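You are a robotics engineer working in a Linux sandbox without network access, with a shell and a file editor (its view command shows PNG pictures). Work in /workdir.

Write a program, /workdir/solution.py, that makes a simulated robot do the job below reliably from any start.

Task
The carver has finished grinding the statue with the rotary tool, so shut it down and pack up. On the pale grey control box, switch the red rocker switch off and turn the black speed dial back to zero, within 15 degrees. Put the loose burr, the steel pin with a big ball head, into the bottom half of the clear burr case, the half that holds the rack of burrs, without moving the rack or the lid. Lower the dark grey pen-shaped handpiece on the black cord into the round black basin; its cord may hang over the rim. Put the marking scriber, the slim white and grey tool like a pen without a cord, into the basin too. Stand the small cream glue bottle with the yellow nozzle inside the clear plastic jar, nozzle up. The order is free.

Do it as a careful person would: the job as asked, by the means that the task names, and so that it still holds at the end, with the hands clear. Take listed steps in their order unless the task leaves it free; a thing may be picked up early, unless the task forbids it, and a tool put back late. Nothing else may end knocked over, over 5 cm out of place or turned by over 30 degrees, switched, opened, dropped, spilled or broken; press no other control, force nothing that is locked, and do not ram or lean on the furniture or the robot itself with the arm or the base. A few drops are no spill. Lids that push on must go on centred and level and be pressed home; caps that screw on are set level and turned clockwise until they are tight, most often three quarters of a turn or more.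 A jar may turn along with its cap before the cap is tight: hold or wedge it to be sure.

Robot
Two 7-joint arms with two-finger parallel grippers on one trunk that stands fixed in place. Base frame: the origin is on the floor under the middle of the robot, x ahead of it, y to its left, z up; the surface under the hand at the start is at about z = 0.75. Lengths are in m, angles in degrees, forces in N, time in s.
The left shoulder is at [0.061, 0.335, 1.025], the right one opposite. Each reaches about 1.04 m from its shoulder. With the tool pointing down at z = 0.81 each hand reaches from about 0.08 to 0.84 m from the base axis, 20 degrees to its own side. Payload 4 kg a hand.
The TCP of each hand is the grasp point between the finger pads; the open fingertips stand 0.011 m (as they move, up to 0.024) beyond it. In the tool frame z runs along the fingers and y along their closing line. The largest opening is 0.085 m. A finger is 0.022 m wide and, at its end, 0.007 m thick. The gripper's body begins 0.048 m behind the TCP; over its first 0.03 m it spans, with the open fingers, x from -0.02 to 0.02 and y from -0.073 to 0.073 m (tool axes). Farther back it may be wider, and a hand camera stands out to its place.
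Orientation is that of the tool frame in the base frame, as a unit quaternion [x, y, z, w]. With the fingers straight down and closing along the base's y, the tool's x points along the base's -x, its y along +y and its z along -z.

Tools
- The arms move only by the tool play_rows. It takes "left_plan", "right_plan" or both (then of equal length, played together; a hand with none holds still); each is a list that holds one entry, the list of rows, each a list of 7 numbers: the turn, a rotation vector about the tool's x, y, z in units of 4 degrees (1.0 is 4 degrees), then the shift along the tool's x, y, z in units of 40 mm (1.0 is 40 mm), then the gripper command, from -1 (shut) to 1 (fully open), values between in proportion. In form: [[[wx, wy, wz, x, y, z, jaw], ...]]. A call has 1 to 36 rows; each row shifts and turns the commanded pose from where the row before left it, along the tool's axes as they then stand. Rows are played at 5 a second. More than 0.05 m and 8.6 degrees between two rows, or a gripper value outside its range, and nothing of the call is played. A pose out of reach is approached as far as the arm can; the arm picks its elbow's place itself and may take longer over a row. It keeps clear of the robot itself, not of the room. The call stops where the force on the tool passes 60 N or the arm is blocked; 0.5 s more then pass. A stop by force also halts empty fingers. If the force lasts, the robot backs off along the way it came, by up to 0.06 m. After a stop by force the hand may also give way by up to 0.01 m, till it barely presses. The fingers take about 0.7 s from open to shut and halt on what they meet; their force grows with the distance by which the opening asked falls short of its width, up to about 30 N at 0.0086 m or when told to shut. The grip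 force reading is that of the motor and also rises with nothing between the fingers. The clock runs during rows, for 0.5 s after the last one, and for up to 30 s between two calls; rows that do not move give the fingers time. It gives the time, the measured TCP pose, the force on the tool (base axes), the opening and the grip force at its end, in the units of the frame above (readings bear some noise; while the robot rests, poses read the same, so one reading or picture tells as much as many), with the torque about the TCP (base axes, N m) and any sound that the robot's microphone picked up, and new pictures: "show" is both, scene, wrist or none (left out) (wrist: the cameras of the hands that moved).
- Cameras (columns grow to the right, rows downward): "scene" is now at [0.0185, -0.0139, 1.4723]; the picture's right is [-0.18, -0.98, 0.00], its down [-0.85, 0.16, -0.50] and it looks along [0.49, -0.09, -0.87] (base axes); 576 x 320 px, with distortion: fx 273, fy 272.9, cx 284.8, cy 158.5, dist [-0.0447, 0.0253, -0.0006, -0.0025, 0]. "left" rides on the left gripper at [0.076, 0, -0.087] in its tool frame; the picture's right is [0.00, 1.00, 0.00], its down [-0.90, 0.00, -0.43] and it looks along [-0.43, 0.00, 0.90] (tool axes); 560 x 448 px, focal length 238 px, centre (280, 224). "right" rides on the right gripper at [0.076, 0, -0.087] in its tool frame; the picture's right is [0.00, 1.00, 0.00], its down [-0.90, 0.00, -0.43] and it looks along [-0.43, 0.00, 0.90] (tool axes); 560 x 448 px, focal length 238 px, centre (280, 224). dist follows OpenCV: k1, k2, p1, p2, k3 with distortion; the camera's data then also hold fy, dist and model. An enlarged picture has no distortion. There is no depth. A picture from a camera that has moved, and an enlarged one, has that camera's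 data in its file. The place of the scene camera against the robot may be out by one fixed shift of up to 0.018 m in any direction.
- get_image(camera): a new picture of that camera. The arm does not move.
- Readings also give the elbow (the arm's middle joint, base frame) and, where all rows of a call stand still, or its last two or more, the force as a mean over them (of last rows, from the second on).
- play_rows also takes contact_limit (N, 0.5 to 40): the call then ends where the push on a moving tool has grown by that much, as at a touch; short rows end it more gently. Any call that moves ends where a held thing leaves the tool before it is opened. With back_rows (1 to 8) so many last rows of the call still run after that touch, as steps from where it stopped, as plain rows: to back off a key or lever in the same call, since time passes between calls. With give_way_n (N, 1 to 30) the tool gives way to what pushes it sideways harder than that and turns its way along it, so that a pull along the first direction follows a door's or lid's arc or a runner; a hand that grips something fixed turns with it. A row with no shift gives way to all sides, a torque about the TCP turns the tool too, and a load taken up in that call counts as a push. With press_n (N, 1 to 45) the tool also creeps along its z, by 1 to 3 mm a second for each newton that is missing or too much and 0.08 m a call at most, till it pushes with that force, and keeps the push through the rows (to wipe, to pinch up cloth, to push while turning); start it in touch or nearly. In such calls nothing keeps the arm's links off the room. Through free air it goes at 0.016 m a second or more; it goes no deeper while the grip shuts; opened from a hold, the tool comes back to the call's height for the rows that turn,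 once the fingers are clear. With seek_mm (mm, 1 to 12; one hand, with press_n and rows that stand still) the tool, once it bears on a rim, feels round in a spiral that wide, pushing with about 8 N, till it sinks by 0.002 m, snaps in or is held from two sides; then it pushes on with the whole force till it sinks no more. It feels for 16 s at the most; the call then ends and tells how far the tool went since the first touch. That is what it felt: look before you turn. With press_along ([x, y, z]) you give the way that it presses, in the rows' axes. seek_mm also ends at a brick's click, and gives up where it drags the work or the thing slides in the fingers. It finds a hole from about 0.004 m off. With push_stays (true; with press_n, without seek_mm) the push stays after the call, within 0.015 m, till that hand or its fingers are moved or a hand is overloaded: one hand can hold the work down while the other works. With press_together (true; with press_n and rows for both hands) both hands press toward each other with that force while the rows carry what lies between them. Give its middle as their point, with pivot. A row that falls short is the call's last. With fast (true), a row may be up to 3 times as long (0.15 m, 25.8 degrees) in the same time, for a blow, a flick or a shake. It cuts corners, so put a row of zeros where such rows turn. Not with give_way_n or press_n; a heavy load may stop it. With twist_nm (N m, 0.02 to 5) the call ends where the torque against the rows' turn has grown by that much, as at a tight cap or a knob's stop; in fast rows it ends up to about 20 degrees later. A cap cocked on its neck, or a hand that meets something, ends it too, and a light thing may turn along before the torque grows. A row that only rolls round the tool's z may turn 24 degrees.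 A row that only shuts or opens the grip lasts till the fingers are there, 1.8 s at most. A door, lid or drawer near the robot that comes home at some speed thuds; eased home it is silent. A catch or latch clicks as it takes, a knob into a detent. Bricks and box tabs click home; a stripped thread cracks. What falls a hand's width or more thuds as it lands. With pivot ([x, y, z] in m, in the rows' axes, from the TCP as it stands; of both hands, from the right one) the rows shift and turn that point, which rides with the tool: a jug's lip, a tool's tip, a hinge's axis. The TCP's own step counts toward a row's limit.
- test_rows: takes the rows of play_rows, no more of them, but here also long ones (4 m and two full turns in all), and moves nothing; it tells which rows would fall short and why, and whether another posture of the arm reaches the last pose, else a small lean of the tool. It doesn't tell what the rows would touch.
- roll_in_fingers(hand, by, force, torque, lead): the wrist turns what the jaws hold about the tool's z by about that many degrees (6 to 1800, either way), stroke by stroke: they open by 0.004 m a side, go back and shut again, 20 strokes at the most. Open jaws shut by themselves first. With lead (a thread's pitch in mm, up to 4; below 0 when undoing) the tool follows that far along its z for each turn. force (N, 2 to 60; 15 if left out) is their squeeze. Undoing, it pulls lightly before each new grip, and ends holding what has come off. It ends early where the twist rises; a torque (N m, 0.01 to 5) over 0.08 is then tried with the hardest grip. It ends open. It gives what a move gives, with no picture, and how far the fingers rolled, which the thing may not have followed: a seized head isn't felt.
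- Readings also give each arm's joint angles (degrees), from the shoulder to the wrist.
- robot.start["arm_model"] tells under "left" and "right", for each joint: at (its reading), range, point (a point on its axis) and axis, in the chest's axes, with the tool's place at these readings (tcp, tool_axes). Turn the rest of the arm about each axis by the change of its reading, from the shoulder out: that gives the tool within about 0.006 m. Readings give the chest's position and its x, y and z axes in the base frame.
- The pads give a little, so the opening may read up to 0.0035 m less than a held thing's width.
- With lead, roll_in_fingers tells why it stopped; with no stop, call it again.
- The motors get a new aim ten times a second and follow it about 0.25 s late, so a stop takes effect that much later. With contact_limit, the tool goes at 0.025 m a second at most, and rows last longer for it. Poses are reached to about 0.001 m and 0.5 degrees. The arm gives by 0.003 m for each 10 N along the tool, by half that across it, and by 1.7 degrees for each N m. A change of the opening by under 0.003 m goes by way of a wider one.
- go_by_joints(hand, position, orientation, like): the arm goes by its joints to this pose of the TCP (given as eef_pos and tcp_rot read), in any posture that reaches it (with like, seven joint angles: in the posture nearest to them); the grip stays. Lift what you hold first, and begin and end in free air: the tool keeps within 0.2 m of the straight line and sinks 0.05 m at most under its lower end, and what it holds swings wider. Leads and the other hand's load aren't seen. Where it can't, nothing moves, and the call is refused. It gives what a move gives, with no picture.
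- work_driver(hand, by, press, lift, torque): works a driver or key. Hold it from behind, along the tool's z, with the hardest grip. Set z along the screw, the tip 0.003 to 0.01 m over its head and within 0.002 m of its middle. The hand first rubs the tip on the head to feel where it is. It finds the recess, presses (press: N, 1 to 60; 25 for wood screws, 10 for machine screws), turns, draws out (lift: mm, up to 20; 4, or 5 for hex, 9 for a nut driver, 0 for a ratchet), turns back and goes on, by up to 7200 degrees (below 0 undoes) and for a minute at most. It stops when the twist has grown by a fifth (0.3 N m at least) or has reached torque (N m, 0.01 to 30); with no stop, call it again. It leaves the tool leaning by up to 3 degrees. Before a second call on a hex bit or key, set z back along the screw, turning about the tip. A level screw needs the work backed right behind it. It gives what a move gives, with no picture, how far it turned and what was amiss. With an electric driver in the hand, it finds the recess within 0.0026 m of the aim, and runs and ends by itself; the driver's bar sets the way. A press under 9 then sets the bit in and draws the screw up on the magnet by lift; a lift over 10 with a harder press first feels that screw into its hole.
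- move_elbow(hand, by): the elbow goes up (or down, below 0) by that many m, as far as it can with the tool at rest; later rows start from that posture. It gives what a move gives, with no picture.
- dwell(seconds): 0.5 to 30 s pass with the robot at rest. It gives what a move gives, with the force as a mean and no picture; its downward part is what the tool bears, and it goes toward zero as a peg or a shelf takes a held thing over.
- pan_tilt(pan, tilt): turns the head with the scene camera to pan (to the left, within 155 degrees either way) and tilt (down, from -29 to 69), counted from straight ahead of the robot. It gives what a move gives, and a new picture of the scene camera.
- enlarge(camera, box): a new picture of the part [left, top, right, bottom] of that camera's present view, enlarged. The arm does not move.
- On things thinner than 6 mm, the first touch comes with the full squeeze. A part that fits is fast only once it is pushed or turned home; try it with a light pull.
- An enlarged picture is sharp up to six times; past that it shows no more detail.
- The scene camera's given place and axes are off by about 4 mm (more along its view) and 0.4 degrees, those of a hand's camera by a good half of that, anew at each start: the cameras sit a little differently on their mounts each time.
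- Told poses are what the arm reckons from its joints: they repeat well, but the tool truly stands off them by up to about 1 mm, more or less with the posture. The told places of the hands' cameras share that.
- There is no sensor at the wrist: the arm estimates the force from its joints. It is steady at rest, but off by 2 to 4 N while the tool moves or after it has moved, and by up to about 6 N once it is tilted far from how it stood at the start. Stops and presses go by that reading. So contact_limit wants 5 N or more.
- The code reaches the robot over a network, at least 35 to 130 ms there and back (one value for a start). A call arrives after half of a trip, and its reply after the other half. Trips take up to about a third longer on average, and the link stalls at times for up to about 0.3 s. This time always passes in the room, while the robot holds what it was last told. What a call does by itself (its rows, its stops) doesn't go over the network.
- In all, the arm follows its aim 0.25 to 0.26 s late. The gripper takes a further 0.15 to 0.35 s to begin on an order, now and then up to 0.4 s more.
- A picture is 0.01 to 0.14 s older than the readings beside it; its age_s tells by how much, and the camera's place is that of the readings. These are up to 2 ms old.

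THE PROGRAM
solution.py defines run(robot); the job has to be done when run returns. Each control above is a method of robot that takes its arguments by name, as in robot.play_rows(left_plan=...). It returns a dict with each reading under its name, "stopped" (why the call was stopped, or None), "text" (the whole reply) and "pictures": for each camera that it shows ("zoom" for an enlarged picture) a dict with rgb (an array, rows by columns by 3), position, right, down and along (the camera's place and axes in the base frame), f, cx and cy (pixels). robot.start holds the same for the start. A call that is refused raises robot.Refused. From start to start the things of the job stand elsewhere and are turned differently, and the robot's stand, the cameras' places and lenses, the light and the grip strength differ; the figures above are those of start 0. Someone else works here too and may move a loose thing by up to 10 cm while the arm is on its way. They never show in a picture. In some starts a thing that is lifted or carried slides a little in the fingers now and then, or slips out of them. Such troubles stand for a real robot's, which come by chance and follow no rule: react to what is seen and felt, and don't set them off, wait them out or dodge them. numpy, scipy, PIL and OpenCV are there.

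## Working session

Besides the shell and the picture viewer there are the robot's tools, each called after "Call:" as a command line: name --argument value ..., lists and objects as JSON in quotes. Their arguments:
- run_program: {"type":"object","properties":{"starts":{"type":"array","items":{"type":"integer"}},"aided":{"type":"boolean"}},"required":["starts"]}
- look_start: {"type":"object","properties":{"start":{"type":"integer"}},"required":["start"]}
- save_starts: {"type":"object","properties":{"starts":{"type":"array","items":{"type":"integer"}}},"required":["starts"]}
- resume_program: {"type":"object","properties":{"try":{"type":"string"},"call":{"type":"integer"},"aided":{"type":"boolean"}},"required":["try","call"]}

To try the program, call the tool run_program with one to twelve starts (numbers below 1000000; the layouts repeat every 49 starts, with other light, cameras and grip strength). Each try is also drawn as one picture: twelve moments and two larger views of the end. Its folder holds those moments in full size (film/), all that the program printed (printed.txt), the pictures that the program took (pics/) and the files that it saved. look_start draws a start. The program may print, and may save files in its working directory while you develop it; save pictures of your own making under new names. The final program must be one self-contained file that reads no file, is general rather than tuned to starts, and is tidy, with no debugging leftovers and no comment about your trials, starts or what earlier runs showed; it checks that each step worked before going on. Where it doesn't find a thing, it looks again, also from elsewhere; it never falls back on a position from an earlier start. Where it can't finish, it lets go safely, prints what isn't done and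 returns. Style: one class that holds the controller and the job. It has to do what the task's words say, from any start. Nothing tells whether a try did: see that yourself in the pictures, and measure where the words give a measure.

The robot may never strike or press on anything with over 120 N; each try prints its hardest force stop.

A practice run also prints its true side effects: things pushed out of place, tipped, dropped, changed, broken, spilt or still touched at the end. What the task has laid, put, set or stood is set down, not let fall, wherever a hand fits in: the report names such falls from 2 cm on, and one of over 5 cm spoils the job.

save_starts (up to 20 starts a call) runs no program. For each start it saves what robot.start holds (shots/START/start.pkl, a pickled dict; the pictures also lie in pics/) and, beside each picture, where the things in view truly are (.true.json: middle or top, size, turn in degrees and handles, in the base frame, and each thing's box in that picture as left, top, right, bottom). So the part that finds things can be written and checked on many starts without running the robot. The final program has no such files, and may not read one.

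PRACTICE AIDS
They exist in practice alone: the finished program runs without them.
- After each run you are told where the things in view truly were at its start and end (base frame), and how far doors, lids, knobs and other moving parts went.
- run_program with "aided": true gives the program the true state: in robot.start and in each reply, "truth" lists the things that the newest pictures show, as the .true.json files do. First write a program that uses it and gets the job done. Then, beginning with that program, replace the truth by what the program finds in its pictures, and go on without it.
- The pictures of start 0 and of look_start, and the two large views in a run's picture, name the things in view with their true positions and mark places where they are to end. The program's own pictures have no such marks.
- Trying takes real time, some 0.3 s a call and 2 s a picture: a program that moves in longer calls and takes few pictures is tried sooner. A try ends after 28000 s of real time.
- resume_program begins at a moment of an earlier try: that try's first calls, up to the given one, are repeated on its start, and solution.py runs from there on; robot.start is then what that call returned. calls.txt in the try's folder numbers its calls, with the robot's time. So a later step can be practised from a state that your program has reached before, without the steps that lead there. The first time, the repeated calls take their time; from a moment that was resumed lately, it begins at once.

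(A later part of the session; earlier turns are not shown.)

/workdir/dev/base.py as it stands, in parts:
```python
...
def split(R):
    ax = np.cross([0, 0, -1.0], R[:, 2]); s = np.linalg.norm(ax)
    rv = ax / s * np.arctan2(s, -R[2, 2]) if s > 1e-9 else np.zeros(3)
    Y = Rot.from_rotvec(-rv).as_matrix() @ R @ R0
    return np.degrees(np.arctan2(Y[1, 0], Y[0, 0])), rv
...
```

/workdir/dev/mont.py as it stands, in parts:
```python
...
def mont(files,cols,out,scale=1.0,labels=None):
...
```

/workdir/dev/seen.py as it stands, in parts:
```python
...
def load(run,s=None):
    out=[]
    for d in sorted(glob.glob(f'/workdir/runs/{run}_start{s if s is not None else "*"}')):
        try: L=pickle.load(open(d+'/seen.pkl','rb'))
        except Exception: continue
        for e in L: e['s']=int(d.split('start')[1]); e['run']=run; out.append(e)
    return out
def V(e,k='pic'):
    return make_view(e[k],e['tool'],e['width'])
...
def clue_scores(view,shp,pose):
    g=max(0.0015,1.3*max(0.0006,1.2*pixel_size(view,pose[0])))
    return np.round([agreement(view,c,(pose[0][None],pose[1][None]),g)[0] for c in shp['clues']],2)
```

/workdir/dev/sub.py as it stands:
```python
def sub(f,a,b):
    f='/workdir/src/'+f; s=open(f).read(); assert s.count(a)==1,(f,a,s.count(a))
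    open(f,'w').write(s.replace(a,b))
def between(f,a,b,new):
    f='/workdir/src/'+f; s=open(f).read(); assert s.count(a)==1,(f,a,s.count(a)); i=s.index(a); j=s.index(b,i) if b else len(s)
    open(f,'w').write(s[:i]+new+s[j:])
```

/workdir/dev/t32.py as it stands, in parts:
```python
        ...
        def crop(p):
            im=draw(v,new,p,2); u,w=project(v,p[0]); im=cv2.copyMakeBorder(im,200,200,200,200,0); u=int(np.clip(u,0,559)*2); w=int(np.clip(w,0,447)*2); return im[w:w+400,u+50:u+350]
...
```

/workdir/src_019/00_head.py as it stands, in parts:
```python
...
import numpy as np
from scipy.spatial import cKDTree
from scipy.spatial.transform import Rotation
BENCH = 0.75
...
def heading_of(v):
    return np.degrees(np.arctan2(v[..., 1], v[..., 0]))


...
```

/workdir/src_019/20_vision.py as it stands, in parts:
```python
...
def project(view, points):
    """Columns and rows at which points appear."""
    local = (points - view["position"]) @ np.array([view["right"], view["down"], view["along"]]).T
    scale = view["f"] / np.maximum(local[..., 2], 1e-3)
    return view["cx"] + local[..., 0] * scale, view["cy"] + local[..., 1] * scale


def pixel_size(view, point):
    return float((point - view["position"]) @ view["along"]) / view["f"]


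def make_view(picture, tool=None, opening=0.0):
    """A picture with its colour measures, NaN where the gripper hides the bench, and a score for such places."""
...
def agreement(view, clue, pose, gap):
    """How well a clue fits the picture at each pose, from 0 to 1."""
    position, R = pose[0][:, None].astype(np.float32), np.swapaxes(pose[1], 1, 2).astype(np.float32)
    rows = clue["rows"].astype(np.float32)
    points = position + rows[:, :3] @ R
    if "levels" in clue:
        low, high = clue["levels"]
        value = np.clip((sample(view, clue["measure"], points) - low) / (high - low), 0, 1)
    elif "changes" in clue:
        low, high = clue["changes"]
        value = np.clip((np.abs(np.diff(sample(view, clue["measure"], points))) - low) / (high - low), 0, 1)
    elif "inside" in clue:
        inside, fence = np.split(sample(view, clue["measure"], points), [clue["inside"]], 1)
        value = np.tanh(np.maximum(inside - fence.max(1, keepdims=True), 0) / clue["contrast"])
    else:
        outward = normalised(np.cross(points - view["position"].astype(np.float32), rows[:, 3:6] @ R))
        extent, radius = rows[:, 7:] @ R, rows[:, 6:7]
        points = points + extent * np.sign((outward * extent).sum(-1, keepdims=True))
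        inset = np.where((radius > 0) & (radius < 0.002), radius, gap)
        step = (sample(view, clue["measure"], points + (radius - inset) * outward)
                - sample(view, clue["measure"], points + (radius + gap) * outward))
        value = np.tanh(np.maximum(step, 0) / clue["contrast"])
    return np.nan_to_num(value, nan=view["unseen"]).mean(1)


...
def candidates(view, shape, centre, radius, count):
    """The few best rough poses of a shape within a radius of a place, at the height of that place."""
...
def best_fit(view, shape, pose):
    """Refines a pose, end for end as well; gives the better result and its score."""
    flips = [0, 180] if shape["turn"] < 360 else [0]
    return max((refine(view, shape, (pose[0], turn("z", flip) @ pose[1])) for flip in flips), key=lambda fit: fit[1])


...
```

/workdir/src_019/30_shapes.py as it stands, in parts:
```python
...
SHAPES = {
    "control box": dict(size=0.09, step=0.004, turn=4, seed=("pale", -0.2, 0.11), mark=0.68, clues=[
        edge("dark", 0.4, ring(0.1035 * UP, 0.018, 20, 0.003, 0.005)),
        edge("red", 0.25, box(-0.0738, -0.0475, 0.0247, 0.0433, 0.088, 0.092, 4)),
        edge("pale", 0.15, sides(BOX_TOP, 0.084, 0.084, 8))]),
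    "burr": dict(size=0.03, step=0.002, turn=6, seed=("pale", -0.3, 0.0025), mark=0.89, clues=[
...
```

```bash
cd /workdir; sed -n 200,611p src/50_job.py
```

```text
        """A new view from a hand's camera; empty fingers in it help to place the camera."""
        reply = self.robot.get_image(camera=hand)
        self.readings.update(reply)
        picture = reply["pictures"][hand]
        if hand not in self.loads and self.width(hand) > 0.01:
            self.finger_fit[hand] += fingertip_fit(make_view(picture), self.pose(hand), self.width(hand))
        return self.view_of(hand, picture)

    def close_up(self, hand, view, points):
        """An enlargement of the part of a view that shows the points."""
        columns, rows = project(view, points)
        height, width = view["rgb"].shape[:2]
        half = np.clip(max(np.ptp(columns), np.ptp(rows) * width / height) * 0.62 + 8, width / 12, width / 2)
        if half > 0.36 * width or "enlarged" in view:
            return view
        half = np.array([half, half * height / width])
        middle = [(columns.min() + columns.max()) / 2, (rows.min() + rows.max()) / 2]
        middle = np.clip(middle, half, [width, height] - half)
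        reply = self.robot.enlarge(camera=hand, box=[int(round(v)) for v in (*(middle - half), *(middle + half))])
        return self.view_of(hand, {**reply["pictures"]["zoom"], "enlarged": True})

    def spot(self, hand, view, name, centre, radius):
        """Seeks a thing round a place in a view; gives its pose and the picture that shows it, or None.

        Less evidence will do for a thing that is just where it was seen before."""
        shape, known = SHAPES[name], self.places.get(name)
        rough = candidates(view, shape, centre, radius, 5)
        if known:
            rough.append((np.append(known[0][:2], centre[2]), known[1]))
        for pose, score in sorted((best_fit(view, shape, pose) for pose in rough), key=lambda fit: -fit[1])[:3]:
            mark = shape["mark"] - (0.08 if known and is_near(shape, pose, known, 0.006) else 0)
            if score > mark - 0.08:
                points = np.vstack([clue["rows"][:, :3] for clue in shape["clues"]])
                closer = self.close_up(hand, view, pose[0] + points @ pose[1].T)
                pose, score = best_fit(closer, shape, pose)
                if score > mark:
                    return pose, closer
                if apart(pose[0], self.last_seen[name]) < 0.2:
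                    self.hints.setdefault(name, pose[0])
        return None

    def search(self, hand, pose, names):
        """Looks down from a pose and notes the places of those of the things that it shows."""
        self.make_room(hand)
        self.opening[hand] = FULL_OPENING
        self.travel(hand, pose)
        view = self.look(hand)
        for name in names:
            below = np.append(view["position"][:2], BENCH)
            found = self.spot(hand, view, name, below, min(0.8 * (view["position"][2] - BENCH), 0.32))
            if found:
                self.places[name] = found[0]

    def survey(self):
        """Takes a first look over the whole bench."""
        for number in (2, 3, 0, 1):
            hand, position, lean = LOOKOUTS[number]
            names = [name for name, first in FIRST_LOOKOUT.items() if first == number and name != "fallen bottle"]
            self.search(hand, (np.array(position), leaning(180, lean)), names)

    def find(self, *names):
        """Searches until one of the things is seen: close up on a hint, else from the lookouts. Gives its name."""
        lookouts = sorted(LOOKOUTS, key=lambda lookout: apart(lookout[1], self.last_seen[names[0]]))
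        while not any(name in self.places for name in names):
            hinted = [name for name in names if name in self.hints]
            if hinted:
                point = np.append(self.hints.pop(hinted[0])[:2], BENCH)
                hand = "left" if point[1] > -0.05 else "right"
                self.search(hand, vantage(hand, point, 0.28, 180, -UP), names)
                self.hints = {name: hint for name, hint in self.hints.items() if name not in names}
            elif lookouts:
                hand, position, lean = lookouts.pop(0)
                self.search(hand, (np.array(position), leaning(180, lean)), names)
            else:
                self.vain_searches += 1
                raise RuntimeError(f"the {names[0]} can't be found")
        return next(name for name in names if name in self.places)

    def forget(self, name):
        """Gives up a thing's place, which stays as a hint for the next search."""
        if name in self.places:
            self.last_seen[name] = self.hints[name] = self.places.pop(name)[0]

    def spot_again(self, hand, name, radius=0.13):
        """Takes a new look at a thing from where the hand is; gives the picture, or None if it's gone."""
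        centre = np.append(self.places[name][0][:2], BENCH)
        found = self.spot(hand, self.look(hand), name, centre, radius)
        if found:
            self.places[name] = found[0]
        return found and found[1]

    def is_still_there(self, hand, name):
        """Checks a thing's place from close by; what the gripper hides counts neither for it nor against it."""
        view = dict(self.look(hand), unseen=CLOSE_MARK)
        return refine(view, CLOSE_SHAPES[name], self.places[name])[1] > CLOSE_MARK

    def look_down_on(self, hand, name, yaw=180, sight=-UP):
        """Brings the camera over a thing, higher each time that it isn't seen there; gives the picture."""
        self.make_room(hand)
        for distance in max(0.25, 2.3 * SHAPES[name]["size"]) + np.array([0, 0.06, 0.12, 0.06]):
            centre = self.places[name][0]
            position, R = vantage(hand, centre, distance, yaw, sight)
            rise = max(self.safe_height(hand, R) - position[2], 0)
            self.travel(hand, (position + rise * sight / sight[2], R))
            view = self.spot_again(hand, name)
            if view and apart(self.places[name][0], centre) < 0.03:
                return view
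        self.forget(name)
        raise RuntimeError(f"the {name} isn't where it was")

    # ------------------------------------------------------------ the control box

    def inspect_box(self, back):
        """Looks at the control box from `back` in front of its dial, or else from near there."""
        self.find("control box")
        self.make_room("right")
        for offset in ([-back, 0.01, 0.22], [-back - 0.02, 0.05, 0.25], [-back, -0.05, 0.25]):
            self.travel("right", compose(self.places["control box"], (np.array(offset), leaning(180, 25))))
            view = self.spot_again("right", "control box")
            if view:
                return view
        self.forget("control box")
        raise RuntimeError("the control box isn't where it was")

    def is_off(self):
        """Looks whether the display has gone dark, once the rocker has been pressed."""
        if not self.presses:
            return False
        self.inspect_box(0.19)
        position, R = self.places["control box"]
        panel = position + PANEL @ R.T
        return display_is_dark(self.close_up("right", self.look("right"), panel), panel)

    def press_rocker(self):
        """Presses the rocker's near end down with the edge of the shut fingertips."""
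        self.opening["right"] = 0.0
        self.inspect_box(0.07)
        options = []
        for lean in (15, 25, 35):
            R = leaning(180, lean)
            tip = ROCKER + [-0.008, 0, 0] - R @ np.array([-0.010, 0, 0.0235])
            options.append(compose(self.places["control box"], (tip, R)))
        position, R = min(options, key=lambda pose: strain("right", pose) + abs(pose[1][2, 2] + 0.9))
        self.move("right", (position + 0.06 * UP, R), (position + 0.025 * UP, R))
        self.move("right", (position, R), step=0.002, contact_limit=min(12 + 3 * self.presses, 21))
        self.presses += 1
        self.shift("right", 0.05 * UP)

    def is_at_zero(self):
        """Reads the dial's setting from its white line."""
        self.opening["right"] = 0.055
        self.inspect_box(0.07)
        box_pose = self.places["control box"]
        view = self.close_up("right", self.look("right"), box_pose[0] + disc((0, 0, DIAL_TOP), 0.022))
        self.setting = (DIAL_ZERO - pointer_heading(view, box_pose) + 45) % 360 - 45
        return abs(self.setting) < 7

    def turn_dial(self):
        """Turns the dial counter-clockwise by its setting, stroke by stroke, or until it meets its stop."""
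        def stroke(lean, middle):
            R = leaning(180 + middle + swings, lean, middle + swings)
            pads = (DIAL_GRIP + 0.0002 * max(lean - 25, 0)) * UP
            return compose(self.places["control box"], (pads - 0.014 * R[:, :, 2], R))

        angle = abs(self.setting) + 3
        count = int(np.ceil(angle / 60))
        swings = np.linspace(-0.5, 0.5, int(angle / count / 3) + 2) * angle / count
        choice = min(itertools.product((20, 25, 30, 35), (0, -10, 10, -20, 20)),
                     key=lambda option: strain("right", stroke(*option)).max() + 0.01 * option[0])
        poses = list(zip(*stroke(*choice)))
        position, R = poses[0]
        for _ in range(count):
            self.move("right", (position + 0.04 * UP, R))
            if self.feel_toward("right", (position, R), 0.006, limit=8) > 0.005:
                raise RuntimeError("the fingers didn't get round the dial")
            self.set_opening("right", 0.03)
            if not 0.033 < self.width("right") < 0.042:
                raise RuntimeError("the fingers missed the dial")
            at_stop = self.play("right", poses[1:], twist_nm=0.4)
            self.set_opening("right", 0.055)
            self.shift("right", 0.04 * UP)
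            if at_stop:
                return

    # ------------------------------------------------------------ packing

    def bulk(self, *left_out):
        """Points on the tops of the known things, but for those named."""
        points = [position + BULK[name] @ R.T for name, (position, R) in self.places.items() if name not in left_out]
        return np.vstack(points + [np.empty((0, 3))])

    def rests(self, name):
        """Poses in which a thing may be set down, with costs."""
        job = CHORES[name]
        place = self.places[job["target"]]
        cord = heading_of(self.places.get("control box", (place[0] + unit(0),))[0] - place[0])
        return free_rests(job, job["rests"](place, cord), self.bulk(name, job["target"]))

    def plan_grasp(self, name):
        """The hand, the grip and the grasp with which to take a thing."""
        place, rests, obstacles = self.places[name], self.rests(name), self.bulk(name)
        usual = LOOKOUTS[FIRST_LOOKOUT[name]][0]
        best = (TOO_DEAR, None)
        for hold, hand in itertools.product(CHORES[name]["grips"], sorted(SHOULDER, key=lambda hand: hand != usual)):
            penalty = float(hand != usual)
            cost, grasp = best_grasp(hand, hold, place, rests, obstacles, self.refused[name], best[0] - penalty)
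            if grasp:
                best = cost + penalty, (hand, hold, grasp)
        if not best[1]:
            raise RuntimeError(f"the {name} can't be got at")
        return best[1]

    def plan_rest(self, hand):
        """The tool's pose for setting its load down."""
        load = self.loads[hand]
        cost, pose = best_rest(hand, load["hold"], load["grasp"], self.rests(load["name"]), self.bulk(load["name"]))
        if cost > TOO_DEAR:
            raise RuntimeError(f"the {load['name']} can't be set down out of this grasp")
        return pose

    def hover_over(self, name):
        """Brings an open hand over a thing until a fresh look shows it there; gives the plan."""
        for _ in range(4):
            hand, hold, grasp = self.plan_grasp(name)
            self.trying = name, grasp
            expected = self.places[name]
            position, R = compose(expected, grasp)
            self.make_room(hand)
            self.opening[hand] = hold["opening"]
            self.travel(hand, (position - 0.12 * R[:, 2], R))
            looks_down = (R @ normalised(0.14 * UP - CAMERA))[2] < -0.6
            if not (looks_down and self.spot_again(hand, name)):
                self.look_down_on(hand, name, yaw_and_lean(R)[0])
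            if is_near(SHAPES[name], self.places[name], expected, 0.008):
                return hand, hold, grasp
        raise RuntimeError(f"the {name} keeps moving")

    def pick(self, name):
        """Takes a thing off the bench, after a last look from just over it; gives the hand that holds it."""
        for _ in range(2):
            hand, hold, grasp = self.hover_over(name)
            position, R = compose(self.places[name], grasp)
            self.travel(hand, (position - 0.09 * R[:, 2], R))
            self.feel_toward(hand, (position - 0.045 * R[:, 2], R), 0.008)
            if self.is_still_there(hand, name):
                break
        self.feel_toward(hand, (position - 0.012 * R[:, 2], R), 0.008)
        self.feel_toward(hand, (position - hold["touch"] * UP, R), 0.003, limit=5)
        if self.pose(hand)[0][2] > position[2] + 0.0055:
            raise RuntimeError(f"something is in the way of taking the {name}")
        growth = fingertips(np.mean(hold["widths"])) - fingertips(hold["opening"])
        if hold["touch"] and growth > 0.001:
            self.shift(hand, (growth - 0.001) * UP)
        self.set_opening(hand, 0.0)
        if not hold["widths"][0] < self.width(hand) < hold["widths"][1]:
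            raise RuntimeError(f"the fingers missed the {name}")
        self.loads[hand] = {"name": name, "hold": hold, "width": self.width(hand), "origin": self.pose(hand),
                            "grasp": centred(compose(inverse(self.places[name]), self.pose(hand)))}
        self.shift(hand, SKIM * UP, step=0.01)
        return hand

    def lower(self, hand, goal):
        """Lowers the load to a pose from above, and on until it rests; tells how far short of the pose it ended."""
        position, R = goal
        height = max(self.safe_height(hand, R) - position[2], 0.05)
        self.travel(hand, (position + height * UP, R))
        self.feel_toward(hand, (position + 0.02 * UP, R), 0.008)
        self.feel_toward(hand, (position - 0.015 * UP, R), 0.003, limit=5)
        return self.pose(hand)[0][2] - position[2]

    def skim_into_case(self, hand):
        """Carries the burr just over the bench into its case; tells how far short of its place it ended."""
        self.follow(hand, self.low_way(hand, self.plan_rest(hand))[:2])
        if not self.is_still_there(hand, "case"):
            self.look_down_on(hand, "case", yaw_and_lean(self.pose(hand)[1])[0])
        goal = self.plan_rest(hand)
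        self.follow(hand, self.low_way(hand, goal))
        return self.feel_toward(hand, goal, 0.004, limit=5)

    def release(self, hand):
        """Opens the fingers a little and notes where the load now lies."""
        load = self.loads.pop(hand)
        self.places[load["name"]] = compose(self.pose(hand), inverse(load["grasp"]))
        self.set_opening(hand, load["hold"]["release"])

    def set_down(self, hand):
        """Carries the load to its place, lowers it until it rests and lets go."""
        name, hold = self.loads[hand]["name"], self.loads[hand]["hold"]
        job = CHORES[name]
        for _ in range(2):
            if name == "burr":
                short = self.skim_into_case(hand)
                way_out = -max(hold["run_in"] - short, 0.02) * self.pose(hand)[1][:, 2]
            else:
                if job["target"] != name:
                    self.look_down_on(hand, job["target"], yaw_and_lean(self.plan_rest(hand)[1])[0])
                short = self.lower(hand, self.plan_rest(hand))
                way_out = max(0.1 - short, 0.02) * UP
            if short < job["leeway"]:
                self.release(hand)
            self.shift(hand, way_out, step=0.012)
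            if hand not in self.loads:
                self.trying, self.refused[name] = None, []
                return
        raise RuntimeError(f"something is in the way of setting the {name} down")

    def stow(self, name):
        """Takes a thing to its container; a fallen bottle is only stood up on the bench."""
        self.find(CHORES[name]["target"])
        if name in self.let_go:
            self.forget(name)
        if name == "bottle" and self.find(name, "fallen bottle") != name:
            self.set_down(self.pick("fallen bottle"))
            self.forget("fallen bottle")
            return
        self.places.pop("fallen bottle", None)
        self.find(name)
        self.set_down(self.pick(name))
        self.let_go.add(name)

    def is_stowed(self, name):
        """Looks into the thing's container; the first look only shows how it is without the thing."""
        target, hand = CHORES[name]["target"], LOOKOUTS[FIRST_LOOKOUT[name]][0]
        self.find(target)
        self.opening[hand] = 0.06
        under_rack = -0.35 * self.places[target][1][:, 1] * (target == "case")
        view = self.look_down_on(hand, target, sight=normalised(under_rack - UP))
        place = self.places[target]
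        if target == "jar":
            found = name in self.let_go and self.spot(hand, view, name, place[0] + FLOOR * UP, 0.025)
            return bool(found) and apart(found[0][0], place[0]) < 0.025
        covered = litter(view, place, *FLOORS[target])
        if name not in self.let_go:
            self.litter[target] = covered
            return False
        found = target == "case" and self.spot(hand, view, name, place[0] + FLOOR * UP, 0.07)
        if found:
            ends = compose(inverse(place), found[0])
            return bool((np.abs(ends[0] + BULK[name] @ ends[1].T)[:, :2] < CASE_FLOOR).all())
        return covered > self.litter[target] + CHORES[name]["covers"]

    # ------------------------------------------------------------ mishaps and the whole job

    def put_back(self, hand):
        """Sets the load down where it was taken from, carrying it high in case it has slid down."""
        load = self.loads[hand]
        load["width"] = self.width(hand)
        ends = self.pose(hand), load["origin"]
        height = max(self.safe_height(hand, R) for _, R in ends) + 0.05
        self.follow(hand, [(np.append(position[:2], height), R) for position, R in ends])
        self.lower(hand, load["origin"])
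        self.release(hand)

    def recover(self):
        """Gets both hands empty and clear of the bench, and notes a grasp that has failed."""
        if self.trying:
            name, grasp = self.trying
            self.refused[name].append(grasp)
            self.trying = None
        for hand in SHOULDER:
            if hand in self.loads and self.width(hand) > 0.001:
                with contextlib.suppress(RuntimeError, self.robot.Refused):
                    self.put_back(hand)
            if hand in self.loads:
                name = self.loads[hand]["name"]
                self.release(hand)
                self.forget(name)
                self.let_go.add(name)
                self.refused[name] = []
            if self.width(hand) > self.opening[hand] + 0.002:
                self.set_opening(hand, min(self.width(hand) + 0.012, FULL_OPENING))
            position, R = self.pose(hand)
            rise = self.safe_height(hand, R) - position[2]
            if rise > 0.005:
                self.shift(hand, rise * normalised(UP - R[:, 2]), step=0.015)

    def attempt(self, step):
        """Runs a step and gives its result, or None after clearing up a mishap."""
        try:
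            return step()
        except (RuntimeError, self.robot.Refused) as mishap:
            print(f"Mishap: {mishap}.")
            with contextlib.suppress(RuntimeError, self.robot.Refused):
                self.recover()
        return None

    def see_to(self, is_done, do):
        """Repeats a step until a look shows it done; tells whether it is."""
        self.vain_searches = 0
        for _ in range(ATTEMPTS):
            done = self.attempt(is_done)
            if done or self.vain_searches > 1:
                return bool(done)
            if done is not None:
                self.attempt(do)
        return bool(self.attempt(is_done))

    def run(self):
        steps = {"switch the control box off": (self.is_off, self.press_rocker),
                 "turn the dial to zero": (self.is_at_zero, self.turn_dial)}
        for name in ("burr", "scriber", "handpiece", "bottle"):
            steps[f"put the {name} into the {CHORES[name]['target']}"] = (
                functools.partial(self.is_stowed, name), functools.partial(self.stow, name))
        self.attempt(self.survey)
        left_over = [words for words, step in steps.items() if not self.see_to(*step)]
        for hand in SHOULDER:
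            self.attempt(functools.partial(self.park, hand))
        print("Not done: " + "; ".join(left_over) + "." if left_over else "All done.")


def run(robot):
    PackUp(robot).run()
```

```bash
cd /workdir/dev; cat > t46.py <<'E'
from seen import *
L=load('025',1103)
shp=SHAPES['burr']
ims=[]
for e in L:
    if e['name']!='burr': continue
    v=V(e)
    c=np.array([0.386,-0.34,BENCH])
    u,w=project(v,c[None])
    if not(0<u[0]<560 and 0<w[0]<448): continue
    res=[best_fit(v,shp,p) for p in candidates(v,shp,c,0.02,3)]
    if not res: print(e['n'],'none');continue
    p,sc=max(res,key=lambda r:r[1])
    print(e['n'],np.round(p[0],4),round(heading_of(p[1][:,0])),round(sc,2),clue_scores(v,shp,p),round(pixel_size(v,c)*1000,2))
    from ev import crop
    ims.append(crop(v,shp,p,400))
mont(ims[:6],3,'/workdir/view/a.png',1,None)
E
python t46.py; cat ../runs/025_start1103/printed.txt | head -20
```

```text
8 [ 0.3847 -0.3418  0.75  ] 6 0.76 [0.88 0.97 0.97 0.9  0.34] 1.56
13 [ 0.3868 -0.341   0.75  ] 5 0.77 [0.91 0.96 0.97 0.93 0.35] 1.56
15 none
17 [ 0.3855 -0.3407  0.75  ] 0 0.44 [0.5  0.54 0.68 0.3  0.3 ] 1.8
19 [ 0.3865 -0.3408  0.75  ] 6 0.67 [0.86 0.94 0.97 0.79 0.21] 1.53
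21 none
24 [ 0.384  -0.3415  0.75  ] 6 0.77 [0.88 0.92 0.96 0.89 0.38] 1.66
39 [ 0.3865 -0.3413  0.75  ] 5 0.77 [0.89 0.97 0.98 0.88 0.37] 1.56
41 [ 0.3863 -0.34    0.75  ] 5 0.6 [0.85 0.95 0.9  0.75 0.14] 1.6
43 [ 0.3807 -0.3435  0.75  ] -166 0.46 [0.48 0.51 0.3  0.92 0.3 ] 1.8
45 [ 0.3863 -0.339   0.75  ] 6 0.68 [0.87 0.95 0.97 0.86 0.2 ] 1.54
47 none
50 [ 0.3858 -0.3393  0.75  ] 6 0.81 [0.89 0.92 0.98 0.91 0.47] 1.65
Mishap: the burr can't be found.
Mishap: the burr can't be found.
burr False
```

View /workdir/view/a.png

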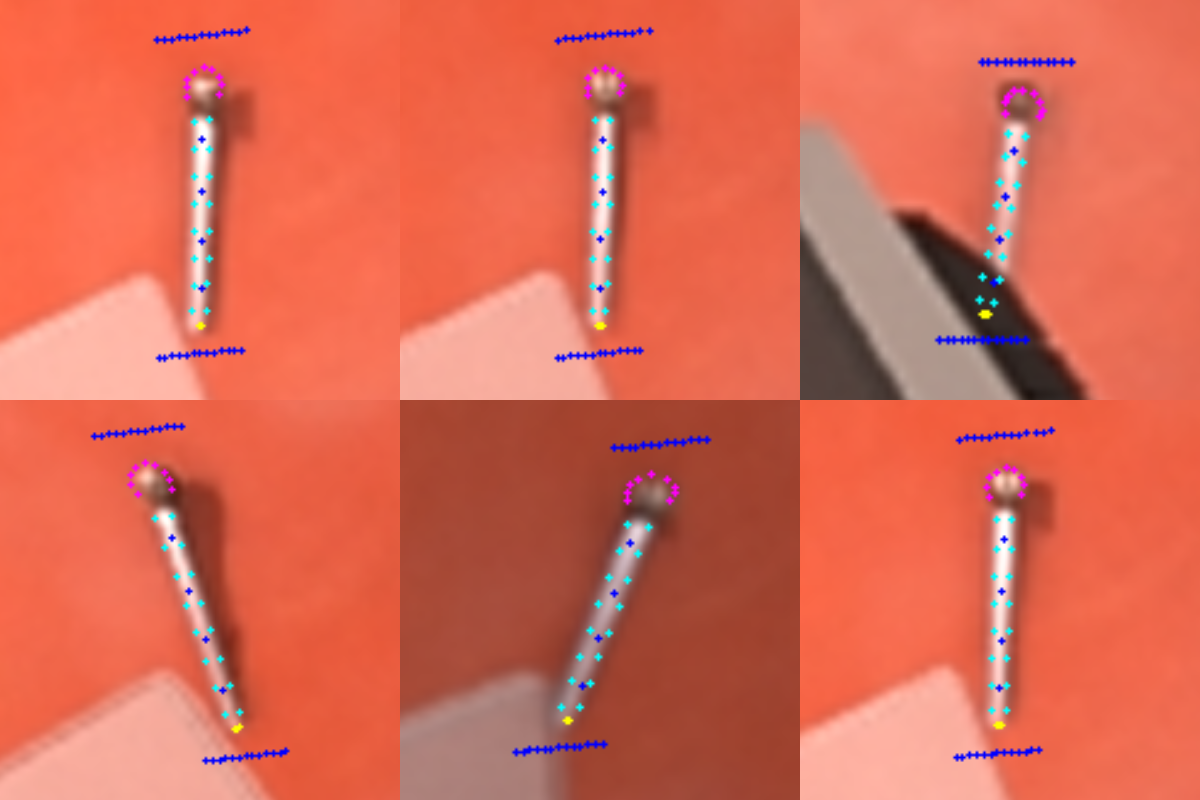

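```bash
cd /workdir; ls runs | sed 's/_start.*//' | uniq -c | tr '\n' ' '; ls runs/025_start1103 runs/018_start* | head -40; cat dev/debug.py; nproc
```

```text
      1 004       1 005       1 006       1 007       1 008       8 009       8 010      12 011       8 012      12 013       8 014       8 015       8 016      10 017       6 018      12 019       1 020       1 021      12 022       1 023       1 024      12 025 runs/018_start128:
calls.txt
film
film.png
log.txt
pics
printed.txt
seen.pkl
solution.py

runs/018_start129:
calls.txt
film
film.png
log.txt
pics
printed.txt
seen.pkl
solution.py

runs/018_start130:
calls.txt
film
film.png
log.txt
pics
printed.txt
seen.pkl
solution.py

runs/018_start131:
calls.txt
film
film.png
log.txt
pics
printed.txt
seen.pkl
solution.py



# ---- DEV ONLY
import time as _t, pickle as _pk, traceback as _tb
_log = open('log.txt', 'w'); _T = {}; _seen = []; _t0 = _t.time()
_NAME={'control box':'speed dial','burr':'round burr','case':'burr case_top','handpiece':'rotary handpiece','scriber':'marking scriber','bottle':'glue bottle','fallen bottle':'glue bottle','jar':'plastic jar','basin':'black rubber basin_top'}
def _p(*a): print(*a, file=_log, flush=True)
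def _note(rep):
    for t in rep.get('truth') or []: _T[t['name'] + ('_top' if 'top' in t else '')] = t
class _Proxy:
    def __init__(s, r): s._r = r; s.start = r.start; s.Refused = r.Refused; s.n = 0; _note(r.start)
    def __getattr__(s, k):
        def f(**kw):
            rep = getattr(s._r, k)(**kw); s.n += 1; _note(rep)
            if k == 'play_rows':
                h = 'left' if 'left_plan' in kw else 'right'; R = Rotation.from_quat(rep[h+'_tcp_rot']).as_matrix(); y, l = yaw_and_lean(R)
                extra = [x for x in rep['text'].split('\n') if not x.startswith(('left_','right_','time_s','chest','head','left j','right j','stopped in'))]
                _p(f"  #{s.n} t={rep['time_s']} {h[0]}{len(kw[h+'_plan'][0])} {np.round(rep[h+'_eef_pos'],4).tolist()} y{y:.0f} l{np.degrees(np.linalg.norm(l)):.0f} F{rep[h+'_wrist_force']} w{rep[h+'_grip_width']} g{rep[h+'_grasp_force']} q{np.round(rep[h+'_joint angles']).astype(int).tolist()}", str(rep['stopped'] or '')[:130], *extra)
            else: _p(f"  #{s.n} {k} {kw}"[:100], rep.get('right_joint angles') if k=='go_by_joints' else '')
            return rep
        return f
def _wrap(name):
    old = getattr(PackUp, name)
    def new(s, *a, **k):
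        _p(f">{name}", *[x for x in a if isinstance(x, (str, int, float))], f"[{_t.time()-_t0:.0f}s]")
        try: r = old(s, *a, **k)
        except Exception as e:
            _p(f"!{name} {type(e).__name__} {e}"); raise
        if isinstance(r, (bool, float, str, np.bool_)): _p(f"<{name} {r}")
        return r
    setattr(PackUp, name, new)
for _n in [n for n in vars(PackUp) if not n.startswith('_') and n not in ('pose','width','play','path','move','shift','travel','check_hold','view_of','look','close_up','spot','bulk','rests','park','make_room','set_opening','run','search','plan_grasp','safe_height','plan_rest','attempt','see_to','find','forget','spot_again','inspect_box','feel_toward','release','follow','low_way') and callable(getattr(PackUp,n))]: _wrap(_n)
_old_fit = best_fit; _fits = []
def best_fit(view, shape, pose, *a, **k):
    r = _old_fit(view, shape, pose, *a, **k); _fits.append((view['f'] > 240, r[1], r[0])); return r
_old_spot = PackUp.spot
def _spot(s, hand, view, name, centre, radius, *a, **k):
    _fits.clear(); r = _old_spot(s, hand, view, name, centre, radius, *a, **k)
    t = _T.get(_NAME.get(name.split(' in ')[0])); c = np.array(t.get('centre', t.get('top'))) if t else None
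    txt = ' '.join(f"{'z' if z else ''}{sc:.2f}{'*' if t and apart(p[0], c) < 0.012 else ''}" for z, sc, p in _fits)
    _p(f"  SPOT {name} #{s.robot.n} [{txt}]", (f"at {np.round(r[0][0],4).tolist()} h{heading_of(r[0][1][:,0]):.0f}" + (f" err {np.round((r[0][0]-c)[:2]*1000,1).tolist()}" if t else '')) if r else 'NONE', 'cal', np.round(CAMERA_SHIFTS[s.finger_fit[hand].argmax()]*1000,1).tolist())
    _seen.append(dict(n=s.robot.n, name=name, hand=hand, tool=s.pose(hand), width=s.width(hand), held=s.loads.get(hand,{}).get('name'), centre=centre, radius=radius, found=r and r[0], truth=dict(_T), places=dict(s.places),
        pic={k: view[k] for k in ('rgb','position','right','down','along','f','cx','cy')}, zoom=r and {k: r[1][k] for k in ('rgb','position','right','down','along','f','cx','cy')}))
    return r
PackUp.spot = _spot
_old_litter = litter
def litter(*a):
    r = _old_litter(*a); _p(f"  LITTER {r*1e4:.2f}"); return r
_old_ph = pointer_heading
def pointer_heading(*a):
    r = _old_ph(*a); _p(f"  DIAL {(DIAL_ZERO - r + 45) % 360 - 45:.1f}"); return r
_old_bg = best_grasp
def best_grasp(hand, *a):
    r = _old_bg(hand, *a); r[1] and _p(f"  PLAN {hand} {a[0]['opening']} {r[0]:.1f}"); return r
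_run = run
def run(robot):
    try: _run(_Proxy(robot))
    except Exception:
        _p(_tb.format_exc()); print(_tb.format_exc()[-400:])
    _pk.dump(_seen, open('seen.pkl', 'wb'))
_old_refine = refine
def refine(view, shape, pose, *a):
    import sys as _s
    r = _old_refine(view, shape, pose, *a)
    if _s._getframe(1).f_code.co_name == 'is_still_there': _p(f"  CLOSE {r[1]:.2f}")
    return r
2
```

```bash
cd /workdir/dev; cat > t47.py <<'E'
from sub import *
sub('/workdir/src/20_vision.py','''        value = np.tanh(np.maximum(inside - fence.max(1, keepdims=True), 0) / clue["contrast"])
''','''        fence = fence.reshape(len(fence), 2, -1)
        ridges = fence - grey_opening(np.nan_to_num(fence), (1, 1, 7), mode="nearest")
        level = (fence.min(2) + ridges.max(2)).max(1, keepdims=True)
        value = np.tanh(np.maximum(inside - level, 0) / clue["contrast"])
''')
sub('/workdir/src/00_head.py','from scipy.spatial import cKDTree','from scipy.ndimage import grey_opening\nfrom scipy.spatial import cKDTree')
E
cp -r ../src ../src_025; python t47.py
cat > ev2.py <<'E'
# burr: true / false scores over unaided logged runs, for two source trees
import sys,glob,pickle,numpy as np
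from multiprocessing import Pool
def tree(d):
    g={}; exec(''.join(open(f).read() for f in sorted(glob.glob(f'/workdir/{d}/[0-4]*.py'))),g); return g
TREES=[tree(d) for d in sys.argv[1:]]
def pics():
    out=[]
    for d in sorted(glob.glob('/workdir/runs/0[12][0-9]_start*')):
        run=d.split('/')[-1][:3]
        if run not in ('011','013','018','022','025','012'): continue
        try: L=pickle.load(open(d+'/seen.pkl','rb'))
        except Exception: continue
        f=[e for e in L if e['name']=='burr' and e['found'] is not None]
        c=f[0]['found'][0] if f else (np.array([.386,-.341,.75]) if d.endswith('025_start1103') else None)
        if c is None: continue
        picked=False; last=None
        for e in L:
            picked|=e['held']=='burr' or (e['name']=='burr' and e['centre'][2]>0.752)
            key=tuple(e['pic']['position'])
            if key!=last and e['pic']['position'][2]>0.98 and e['name'] in ('burr','case','control box','basin','jar','handpiece','scriber'):
                out.append((d.split('/')[-1],e['n'],e['pic'],e['tool'],e['width'],c,picked,e['places'].get('case'),e['name']))
            last=key
    return out
def job(i):
    d,n,pic,tool,width,c,picked,case,nm=P[i]; out=[]
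    for g in TREES:
        v=g['make_view'](pic,tool,width); shp=g['SHAPES']['burr']
        res=[g['best_fit'](v,shp,p) for p in g['candidates'](v,shp,np.r_[v['position'][:2],.75],min(.8*(v['position'][2]-.75),.32),5)]
        ap=g['apart']; u,w=g['project'](v,c[None])
        vis=not picked and 30<u[0]<530 and 30<w[0]<310 and ap(c,v['position'])<.2
        tr=[(sc,p) for p,sc in res if ap(p[0],c)<.012]
        fa=[(sc,p) for p,sc in res if ap(p[0],c)>.03 and not(picked and case is not None and ap(p[0],case[0])<.07)]
        out.append((vis,max(tr,key=lambda x:x[0]) if tr else (0,None),max(fa,key=lambda x:x[0]) if fa else (0,None)))
    return out
if __name__=='__main__':
    P=pics(); rng=np.random.default_rng(0)
    P=[p for p in P if (not p[6] and p[8] in('case','burr') and rng.random()<.6) or rng.random()<.18]
    print(len(P),flush=True)
    with Pool(2) as pool: R=pool.map(job,range(len(P)),4)
    pickle.dump((P,R),open('/tmp/ev2.pkl','wb'))
    for k in range(len(TREES)):
        T=sorted((r[k][1][0],P[i][0],P[i][1]) for i,r in enumerate(R) if r[k][0]); F=sorted(((r[k][2][0],P[i][0],P[i][1]) for i,r in enumerate(R)),reverse=True)
        print(sys.argv[1+k],'true',len(T),[(round(a,2),b,c) for a,b,c in T[:14]],'median',np.median([t[0] for t in T]))
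        print('  false',[(round(a,2),b,c) for a,b,c in F[:12]])
E
time timeout 570 python ev2.py src_025 src
```

```text
235Traceback (most recent call last):
  File "/workdir/dev/t47.py", line 2, in <module>
    sub('/workdir/src/20_vision.py','''        value = np.tanh(np.maximum(inside - fence.max(1, keepdims=True), 0) / clue["contrast"])
    ~~~^^^^^^^^^^^^^^^^^^^^^^^^^^^^^^^^^^^^^^^^^^^^^^^^^^^^^^^^^^^^^^^^^^^^^^^^^^^^^^^^^^^^^^^^^^^^^^^^^^^^^^^^^^^^^^^^^^^^^^^^^^^^^^^
    ''','''        fence = fence.reshape(len(fence), 2, -1)
    ^^^^^^^^^^^^^^^^^^^^^^^^^^^^^^^^^^^^^^^^^^^^^^^^^^^^^^^
    ...<2 lines>...
            value = np.tanh(np.maximum(inside - level, 0) / clue["contrast"])
            ^^^^^^^^^^^^^^^^^^^^^^^^^^^^^^^^^^^^^^^^^^^^^^^^^^^^^^^^^^^^^^^^^
    ''')
    ^^^^
  File "/workdir/dev/sub.py", line 2, in sub
    f='/workdir/src/'+f; s=open(f).read(); assert s.count(a)==1,(f,a,s.count(a))
                           ~~~~^^^
FileNotFoundError: [Errno 2] No such file or directory: '/workdir/src//workdir/src/20_vision.py'

real	9m30.020s
user	0m0.559s
sys	0m1.350s
```

```bash
cd /workdir/dev; pkill -f ev2.py; sed -i 's#/workdir/src/##' t47.py; python t47.py; export OMP_NUM_THREADS=1 OPENBLAS_NUM_THREADS=1; time python t46.py; cat > t48.py <<'E'
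from seen import *
import time
L=load('025',1103); e=[e for e in L if e['name']=='burr'][0]; v=V(e); shp=SHAPES['burr']
t=time.time(); c=candidates(v,shp,np.r_[v['position'][:2],.75],.32,5); print(time.time()-t); t=time.time(); [best_fit(v,shp,p) for p in c]; print(time.time()-t)
E
python t48.py; ps aux --sort=-%cpu | head -5; free -g
```

```text
USER       PID %CPU %MEM    VSZ   RSS TTY      STAT START   TIME COMMAND
root      2608  0.4  0.0      0     0 ?        I    13:08   1:42 [kdamond.0]
root         1  0.3  0.3  66300 13980 ?        S<Ll 09:44   1:51 /process_api --firecracker-init --addr 0.0.0.0:2024 --max-ws-buffer-size 32768 --block-local-connections --log-vsock-port 5002 --control-vsock-port 5001 --listen-vsock-port 2024 --tcp-readiness-only --auth-required
root      9159  0.0  0.0      0     0 ?        I    19:26   0:00 [kworker/1:2-mm_percpu_wq]
               total        used        free      shared  buff/cache   available
Mem:               3           0           3           0           0           3
Swap:              0           0           0Traceback (most recent call last):
  File "/workdir/dev/t46.py", line 11, in <module>
    res=[best_fit(v,shp,p) for p in candidates(v,shp,c,0.02,3)]
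                                    ~~~~~~~~~~^^^^^^^^^^^^^^^^
  File "<string>", line 351, in candidates
  File "<string>", line 334, in fit_scores
  File "<string>", line 312, in agreement
ValueError: cannot reshape array of size 0 into shape (0,2,newaxis)

real	0m0.399s
user	0m0.289s
sys	0m0.058s
Traceback (most recent call last):
  File "/workdir/dev/t48.py", line 4, in <module>
    t=time.time(); c=candidates(v,shp,np.r_[v['position'][:2],.75],.32,5); print(time.time()-t); t=time.time(); [best_fit(v,shp,p) for p in c]; print(time.time()-t)
                     ~~~~~~~~~~^^^^^^^^^^^^^^^^^^^^^^^^^^^^^^^^^^^^^^^^^^
  File "<string>", line 351, in candidates
  File "<string>", line 334, in fit_scores
  File "<string>", line 312, in agreement
ValueError: cannot reshape array of size 0 into shape (0,2,newaxis)
```

```bash
cd /workdir/dev; python - <<'E'
from sub import *
sub('20_vision.py','fence = fence.reshape(len(fence), 2, -1)','fence = np.stack(np.split(fence, 2, 1), 1)')
s=open('ev2.py').read()
s=s.replace("                out.append((d","                if (not picked and e['name'] in('case','burr') and rng.random()<.6) or rng.random()<.18: out.append((d")
s=s.replace("def pics():","rng=np.random.default_rng(0)\ndef pics():").replace("    P=[p for p in P if (not p[6] and p[8] in('case','burr') and rng.random()<.6) or rng.random()<.18]\n","")
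open('ev2.py','w').write(s)
E
export OMP_NUM_THREADS=1 OPENBLAS_NUM_THREADS=1; time python t46.py;python t48.py
```

```text
8 [ 0.3842 -0.3418  0.75  ] 6 0.94 [0.88 0.97 0.98 0.9  0.97] 1.56
13 [ 0.3872 -0.341   0.75  ] 5 0.95 [0.91 0.97 0.97 0.93 0.98] 1.56
15 [ 0.3865 -0.3413  0.75  ] 4 0.88 [0.86 0.95 0.93 0.73 0.95] 1.6
17 [ 0.3855 -0.3407  0.75  ] 0 0.44 [0.5  0.54 0.68 0.3  0.3 ] 1.8
19 [ 0.3863 -0.3408  0.75  ] 5 0.9 [0.86 0.94 0.96 0.78 0.95] 1.53
21 none
24 [ 0.3837 -0.3417  0.75  ] 6 0.93 [0.88 0.92 0.97 0.89 0.98] 1.66
39 [ 0.3865 -0.3413  0.75  ] 5 0.94 [0.89 0.97 0.98 0.88 0.98] 1.56
41 [ 0.3855 -0.3402  0.75  ] 5 0.88 [0.85 0.94 0.93 0.75 0.93] 1.6
43 [ 0.3807 -0.3435  0.75  ] -166 0.46 [0.48 0.51 0.3  0.92 0.3 ] 1.8
45 [ 0.3863 -0.3392  0.75  ] 5 0.9 [0.86 0.95 0.95 0.8  0.96] 1.54
47 none
50 [ 0.386  -0.3392  0.75  ] 4 0.93 [0.89 0.94 0.98 0.87 0.99] 1.65
3.463636875152588
0.12386369705200195
real	0m1.633s
user	0m1.594s
sys	0m0.052s
```

```bash
cd /workdir/dev; export OMP_NUM_THREADS=1 OPENBLAS_NUM_THREADS=1; time python ev2.py src_025 src
```

```text
235
Still running in the background as job /tmp/bash_jobs.1000/6769092438d9 (pid 9945).
```

```bash
cat /tmp/bash_jobs.1000/6769092438d9/stdout
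```

```text
235
src_025 true 77 [(0, '011_start94', 76), (0, '012_start15', 12), (0, '018_start132', 89), (0, '025_start1039', 34), (0, '025_start1044', 12), (0, '025_start1044', 32), (0, '025_start1093', 12), (0, '025_start1103', 41), (0, '025_start1112', 32), (0, '025_start980', 35), (np.float64(0.78), '025_start1103', 13), (np.float64(0.83), '022_start980', 14), (np.float64(0.84), '025_start980', 8), (np.float64(0.88), '022_start982', 8)] median 0.9659991126762619
  false [(np.float64(0.97), '011_start94', 76), (np.float64(0.92), '025_start1039', 34), (np.float64(0.92), '018_start133', 96), (np.float64(0.92), '022_start1018', 33), (np.float64(0.91), '022_start1001', 33), (np.float64(0.91), '018_start128', 85), (np.float64(0.89), '022_start1019', 33), (np.float64(0.89), '022_start1013', 33), (np.float64(0.87), '025_start980', 35), (np.float64(0.87), '022_start1025', 34), (np.float64(0.86), '011_start94', 9), (np.float64(0.86), '025_start1103', 59)]
src true 77 [(0, '011_start94', 76), (0, '012_start15', 12), (0, '018_start132', 89), (0, '025_start1039', 34), (0, '025_start1044', 12), (0, '025_start1044', 32), (0, '025_start1093', 12), (0, '025_start1112', 32), (0, '025_start980', 35), (np.float64(0.84), '022_start980', 14), (np.float64(0.85), '025_start980', 8), (np.float64(0.88), '025_start1103', 41), (np.float64(0.88), '022_start982', 8), (np.float64(0.89), '013_start101', 60)] median 0.9669137282349798
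  false [(np.float64(0.97), '011_start94', 76), (np.float64(0.94), '011_start53', 18), (np.float64(0.94), '025_start1103', 43), (np.float64(0.93), '022_start1018', 33), (np.float64(0.93), '013_start104', 9), (np.float64(0.93), '025_start1103', 17), (np.float64(0.93), '011_start66', 152), (np.float64(0.93), '018_start133', 96), (np.float64(0.92), '011_start86', 9), (np.float64(0.92), '025_start1039', 34), (np.float64(0.92), '022_start1001', 33), (np.float64(0.92), '011_start66', 47)]
```

```bash
cd /workdir/dev; cat > t49.py <<'E'
from seen import *
from ev import crop
P,R=pickle.load(open('/tmp/ev2.pkl','rb'))
shp=SHAPES['burr']
F=sorted(range(len(R)),key=lambda i:-R[i][1][2][0])[:24]
ims=[];lab=[]
for i in F:
    v=make_view(P[i][2],P[i][3],P[i][4]); sc,p=R[i][1][2]
    ims.append(crop(v,shp,p,220)); lab.append(f"{P[i][0][9:]}#{P[i][1]} {sc:.2f}/{R[i][0][2][0]:.2f}"); print(lab[-1],clue_scores(v,shp,p),np.round(p[0],3),P[i][6],np.round(P[i][5],3))
mont(ims,6,'/workdir/view/a.png',1,lab)
E
python t49.py
```

```text
94#76 0.97/0.97 [0.95 0.96 0.95 0.98 0.99] [ 0.371 -0.254  0.75 ] False [ 0.386 -0.341  0.75 ]
53#18 0.94/0.69 [0.97 0.98 0.87 0.97 0.91] [ 0.942 -0.196  0.75 ] False [ 0.383 -0.342  0.75 ]
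1103#43 0.94/0.77 [0.95 0.96 0.87 0.93 0.97] [ 0.759 -0.057  0.75 ] False [ 0.386 -0.341  0.75 ]
1018#33 0.93/0.92 [0.96 0.94 0.83 0.92 0.99] [ 0.27  -0.248  0.75 ] False [ 0.388 -0.338  0.75 ]
104#9 0.93/0.85 [0.99 0.99 0.82 0.92 0.93] [ 0.748 -0.016  0.75 ] False [ 0.383 -0.389  0.75 ]
1103#17 0.93/0.73 [0.92 0.93 0.89 0.92 0.98] [ 0.758 -0.055  0.75 ] False [ 0.386 -0.341  0.75 ]
66#152 0.93/0.73 [0.96 0.97 0.9  0.88 0.92] [ 0.757 -0.109  0.75 ] True [ 0.382 -0.391  0.75 ]
133#96 0.93/0.92 [0.94 0.96 0.83 0.93 0.98] [ 0.331 -0.156  0.75 ] False [ 0.383 -0.288  0.75 ]
86#9 0.92/0.80 [0.98 0.97 0.86 0.9  0.91] [ 0.747 -0.02   0.75 ] False [ 0.384 -0.389  0.75 ]
1039#34 0.92/0.92 [0.96 0.91 0.81 0.95 0.99] [ 0.357 -0.178  0.75 ] False [ 0.385 -0.291  0.75 ]
1001#33 0.92/0.91 [0.96 0.95 0.77 0.97 0.98] [ 0.248 -0.238  0.75 ] False [ 0.383 -0.34   0.75 ]
66#47 0.92/0.62 [0.95 0.96 0.85 0.94 0.91] [ 0.937 -0.246  0.75 ] False [ 0.382 -0.391  0.75 ]
86#47 0.92/0.67 [0.94 0.95 0.87 0.93 0.91] [ 0.939 -0.245  0.75 ] False [ 0.384 -0.389  0.75 ]
99#27 0.92/0.61 [0.94 0.91 0.9  0.87 0.97] [ 0.858 -0.183  0.75 ] False [ 0.383 -0.339  0.75 ]
94#9 0.92/0.86 [0.96 0.9  0.83 0.93 0.97] [0.75  0.019 0.75 ] False [ 0.386 -0.341  0.75 ]
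128#85 0.91/0.91 [0.98 0.91 0.73 0.98 0.99] [ 0.298 -0.203  0.75 ] False [ 0.383 -0.337  0.75 ]
1103#47 0.91/0.73 [0.93 0.98 0.83 0.95 0.88] [ 0.936 -0.195  0.75 ] False [ 0.386 -0.341  0.75 ]
70#21 0.91/0.75 [0.93 0.95 0.82 0.87 0.97] [ 0.862 -0.181  0.75 ] False [ 0.387 -0.343  0.75 ]
132#89 0.91/0.82 [0.95 0.76 0.84 1.   1.  ] [ 0.378 -0.263  0.75 ] False [ 0.435 -0.392  0.75 ]
82#69 0.90/0.71 [0.91 0.88 0.86 0.99 0.88] [ 0.76  -0.012  0.75 ] False [ 0.386 -0.29   0.75 ]
100#32 0.90/0.73 [0.91 0.9  0.81 0.97 0.93] [ 0.758 -0.11   0.75 ] False [ 0.385 -0.388  0.75 ]
55#47 0.90/0.61 [0.94 0.92 0.87 0.94 0.85] [ 0.782 -0.162  0.75 ] False [ 0.384 -0.392  0.75 ]
1103#27 0.90/0.83 [0.88 0.89 0.82 0.96 0.98] [ 0.759 -0.059  0.75 ] False [ 0.386 -0.341  0.75 ]
1103#53 0.90/0.83 [0.89 0.89 0.79 0.97 0.98] [ 0.76  -0.059  0.75 ] False [ 0.386 -0.341  0.75 ]
```

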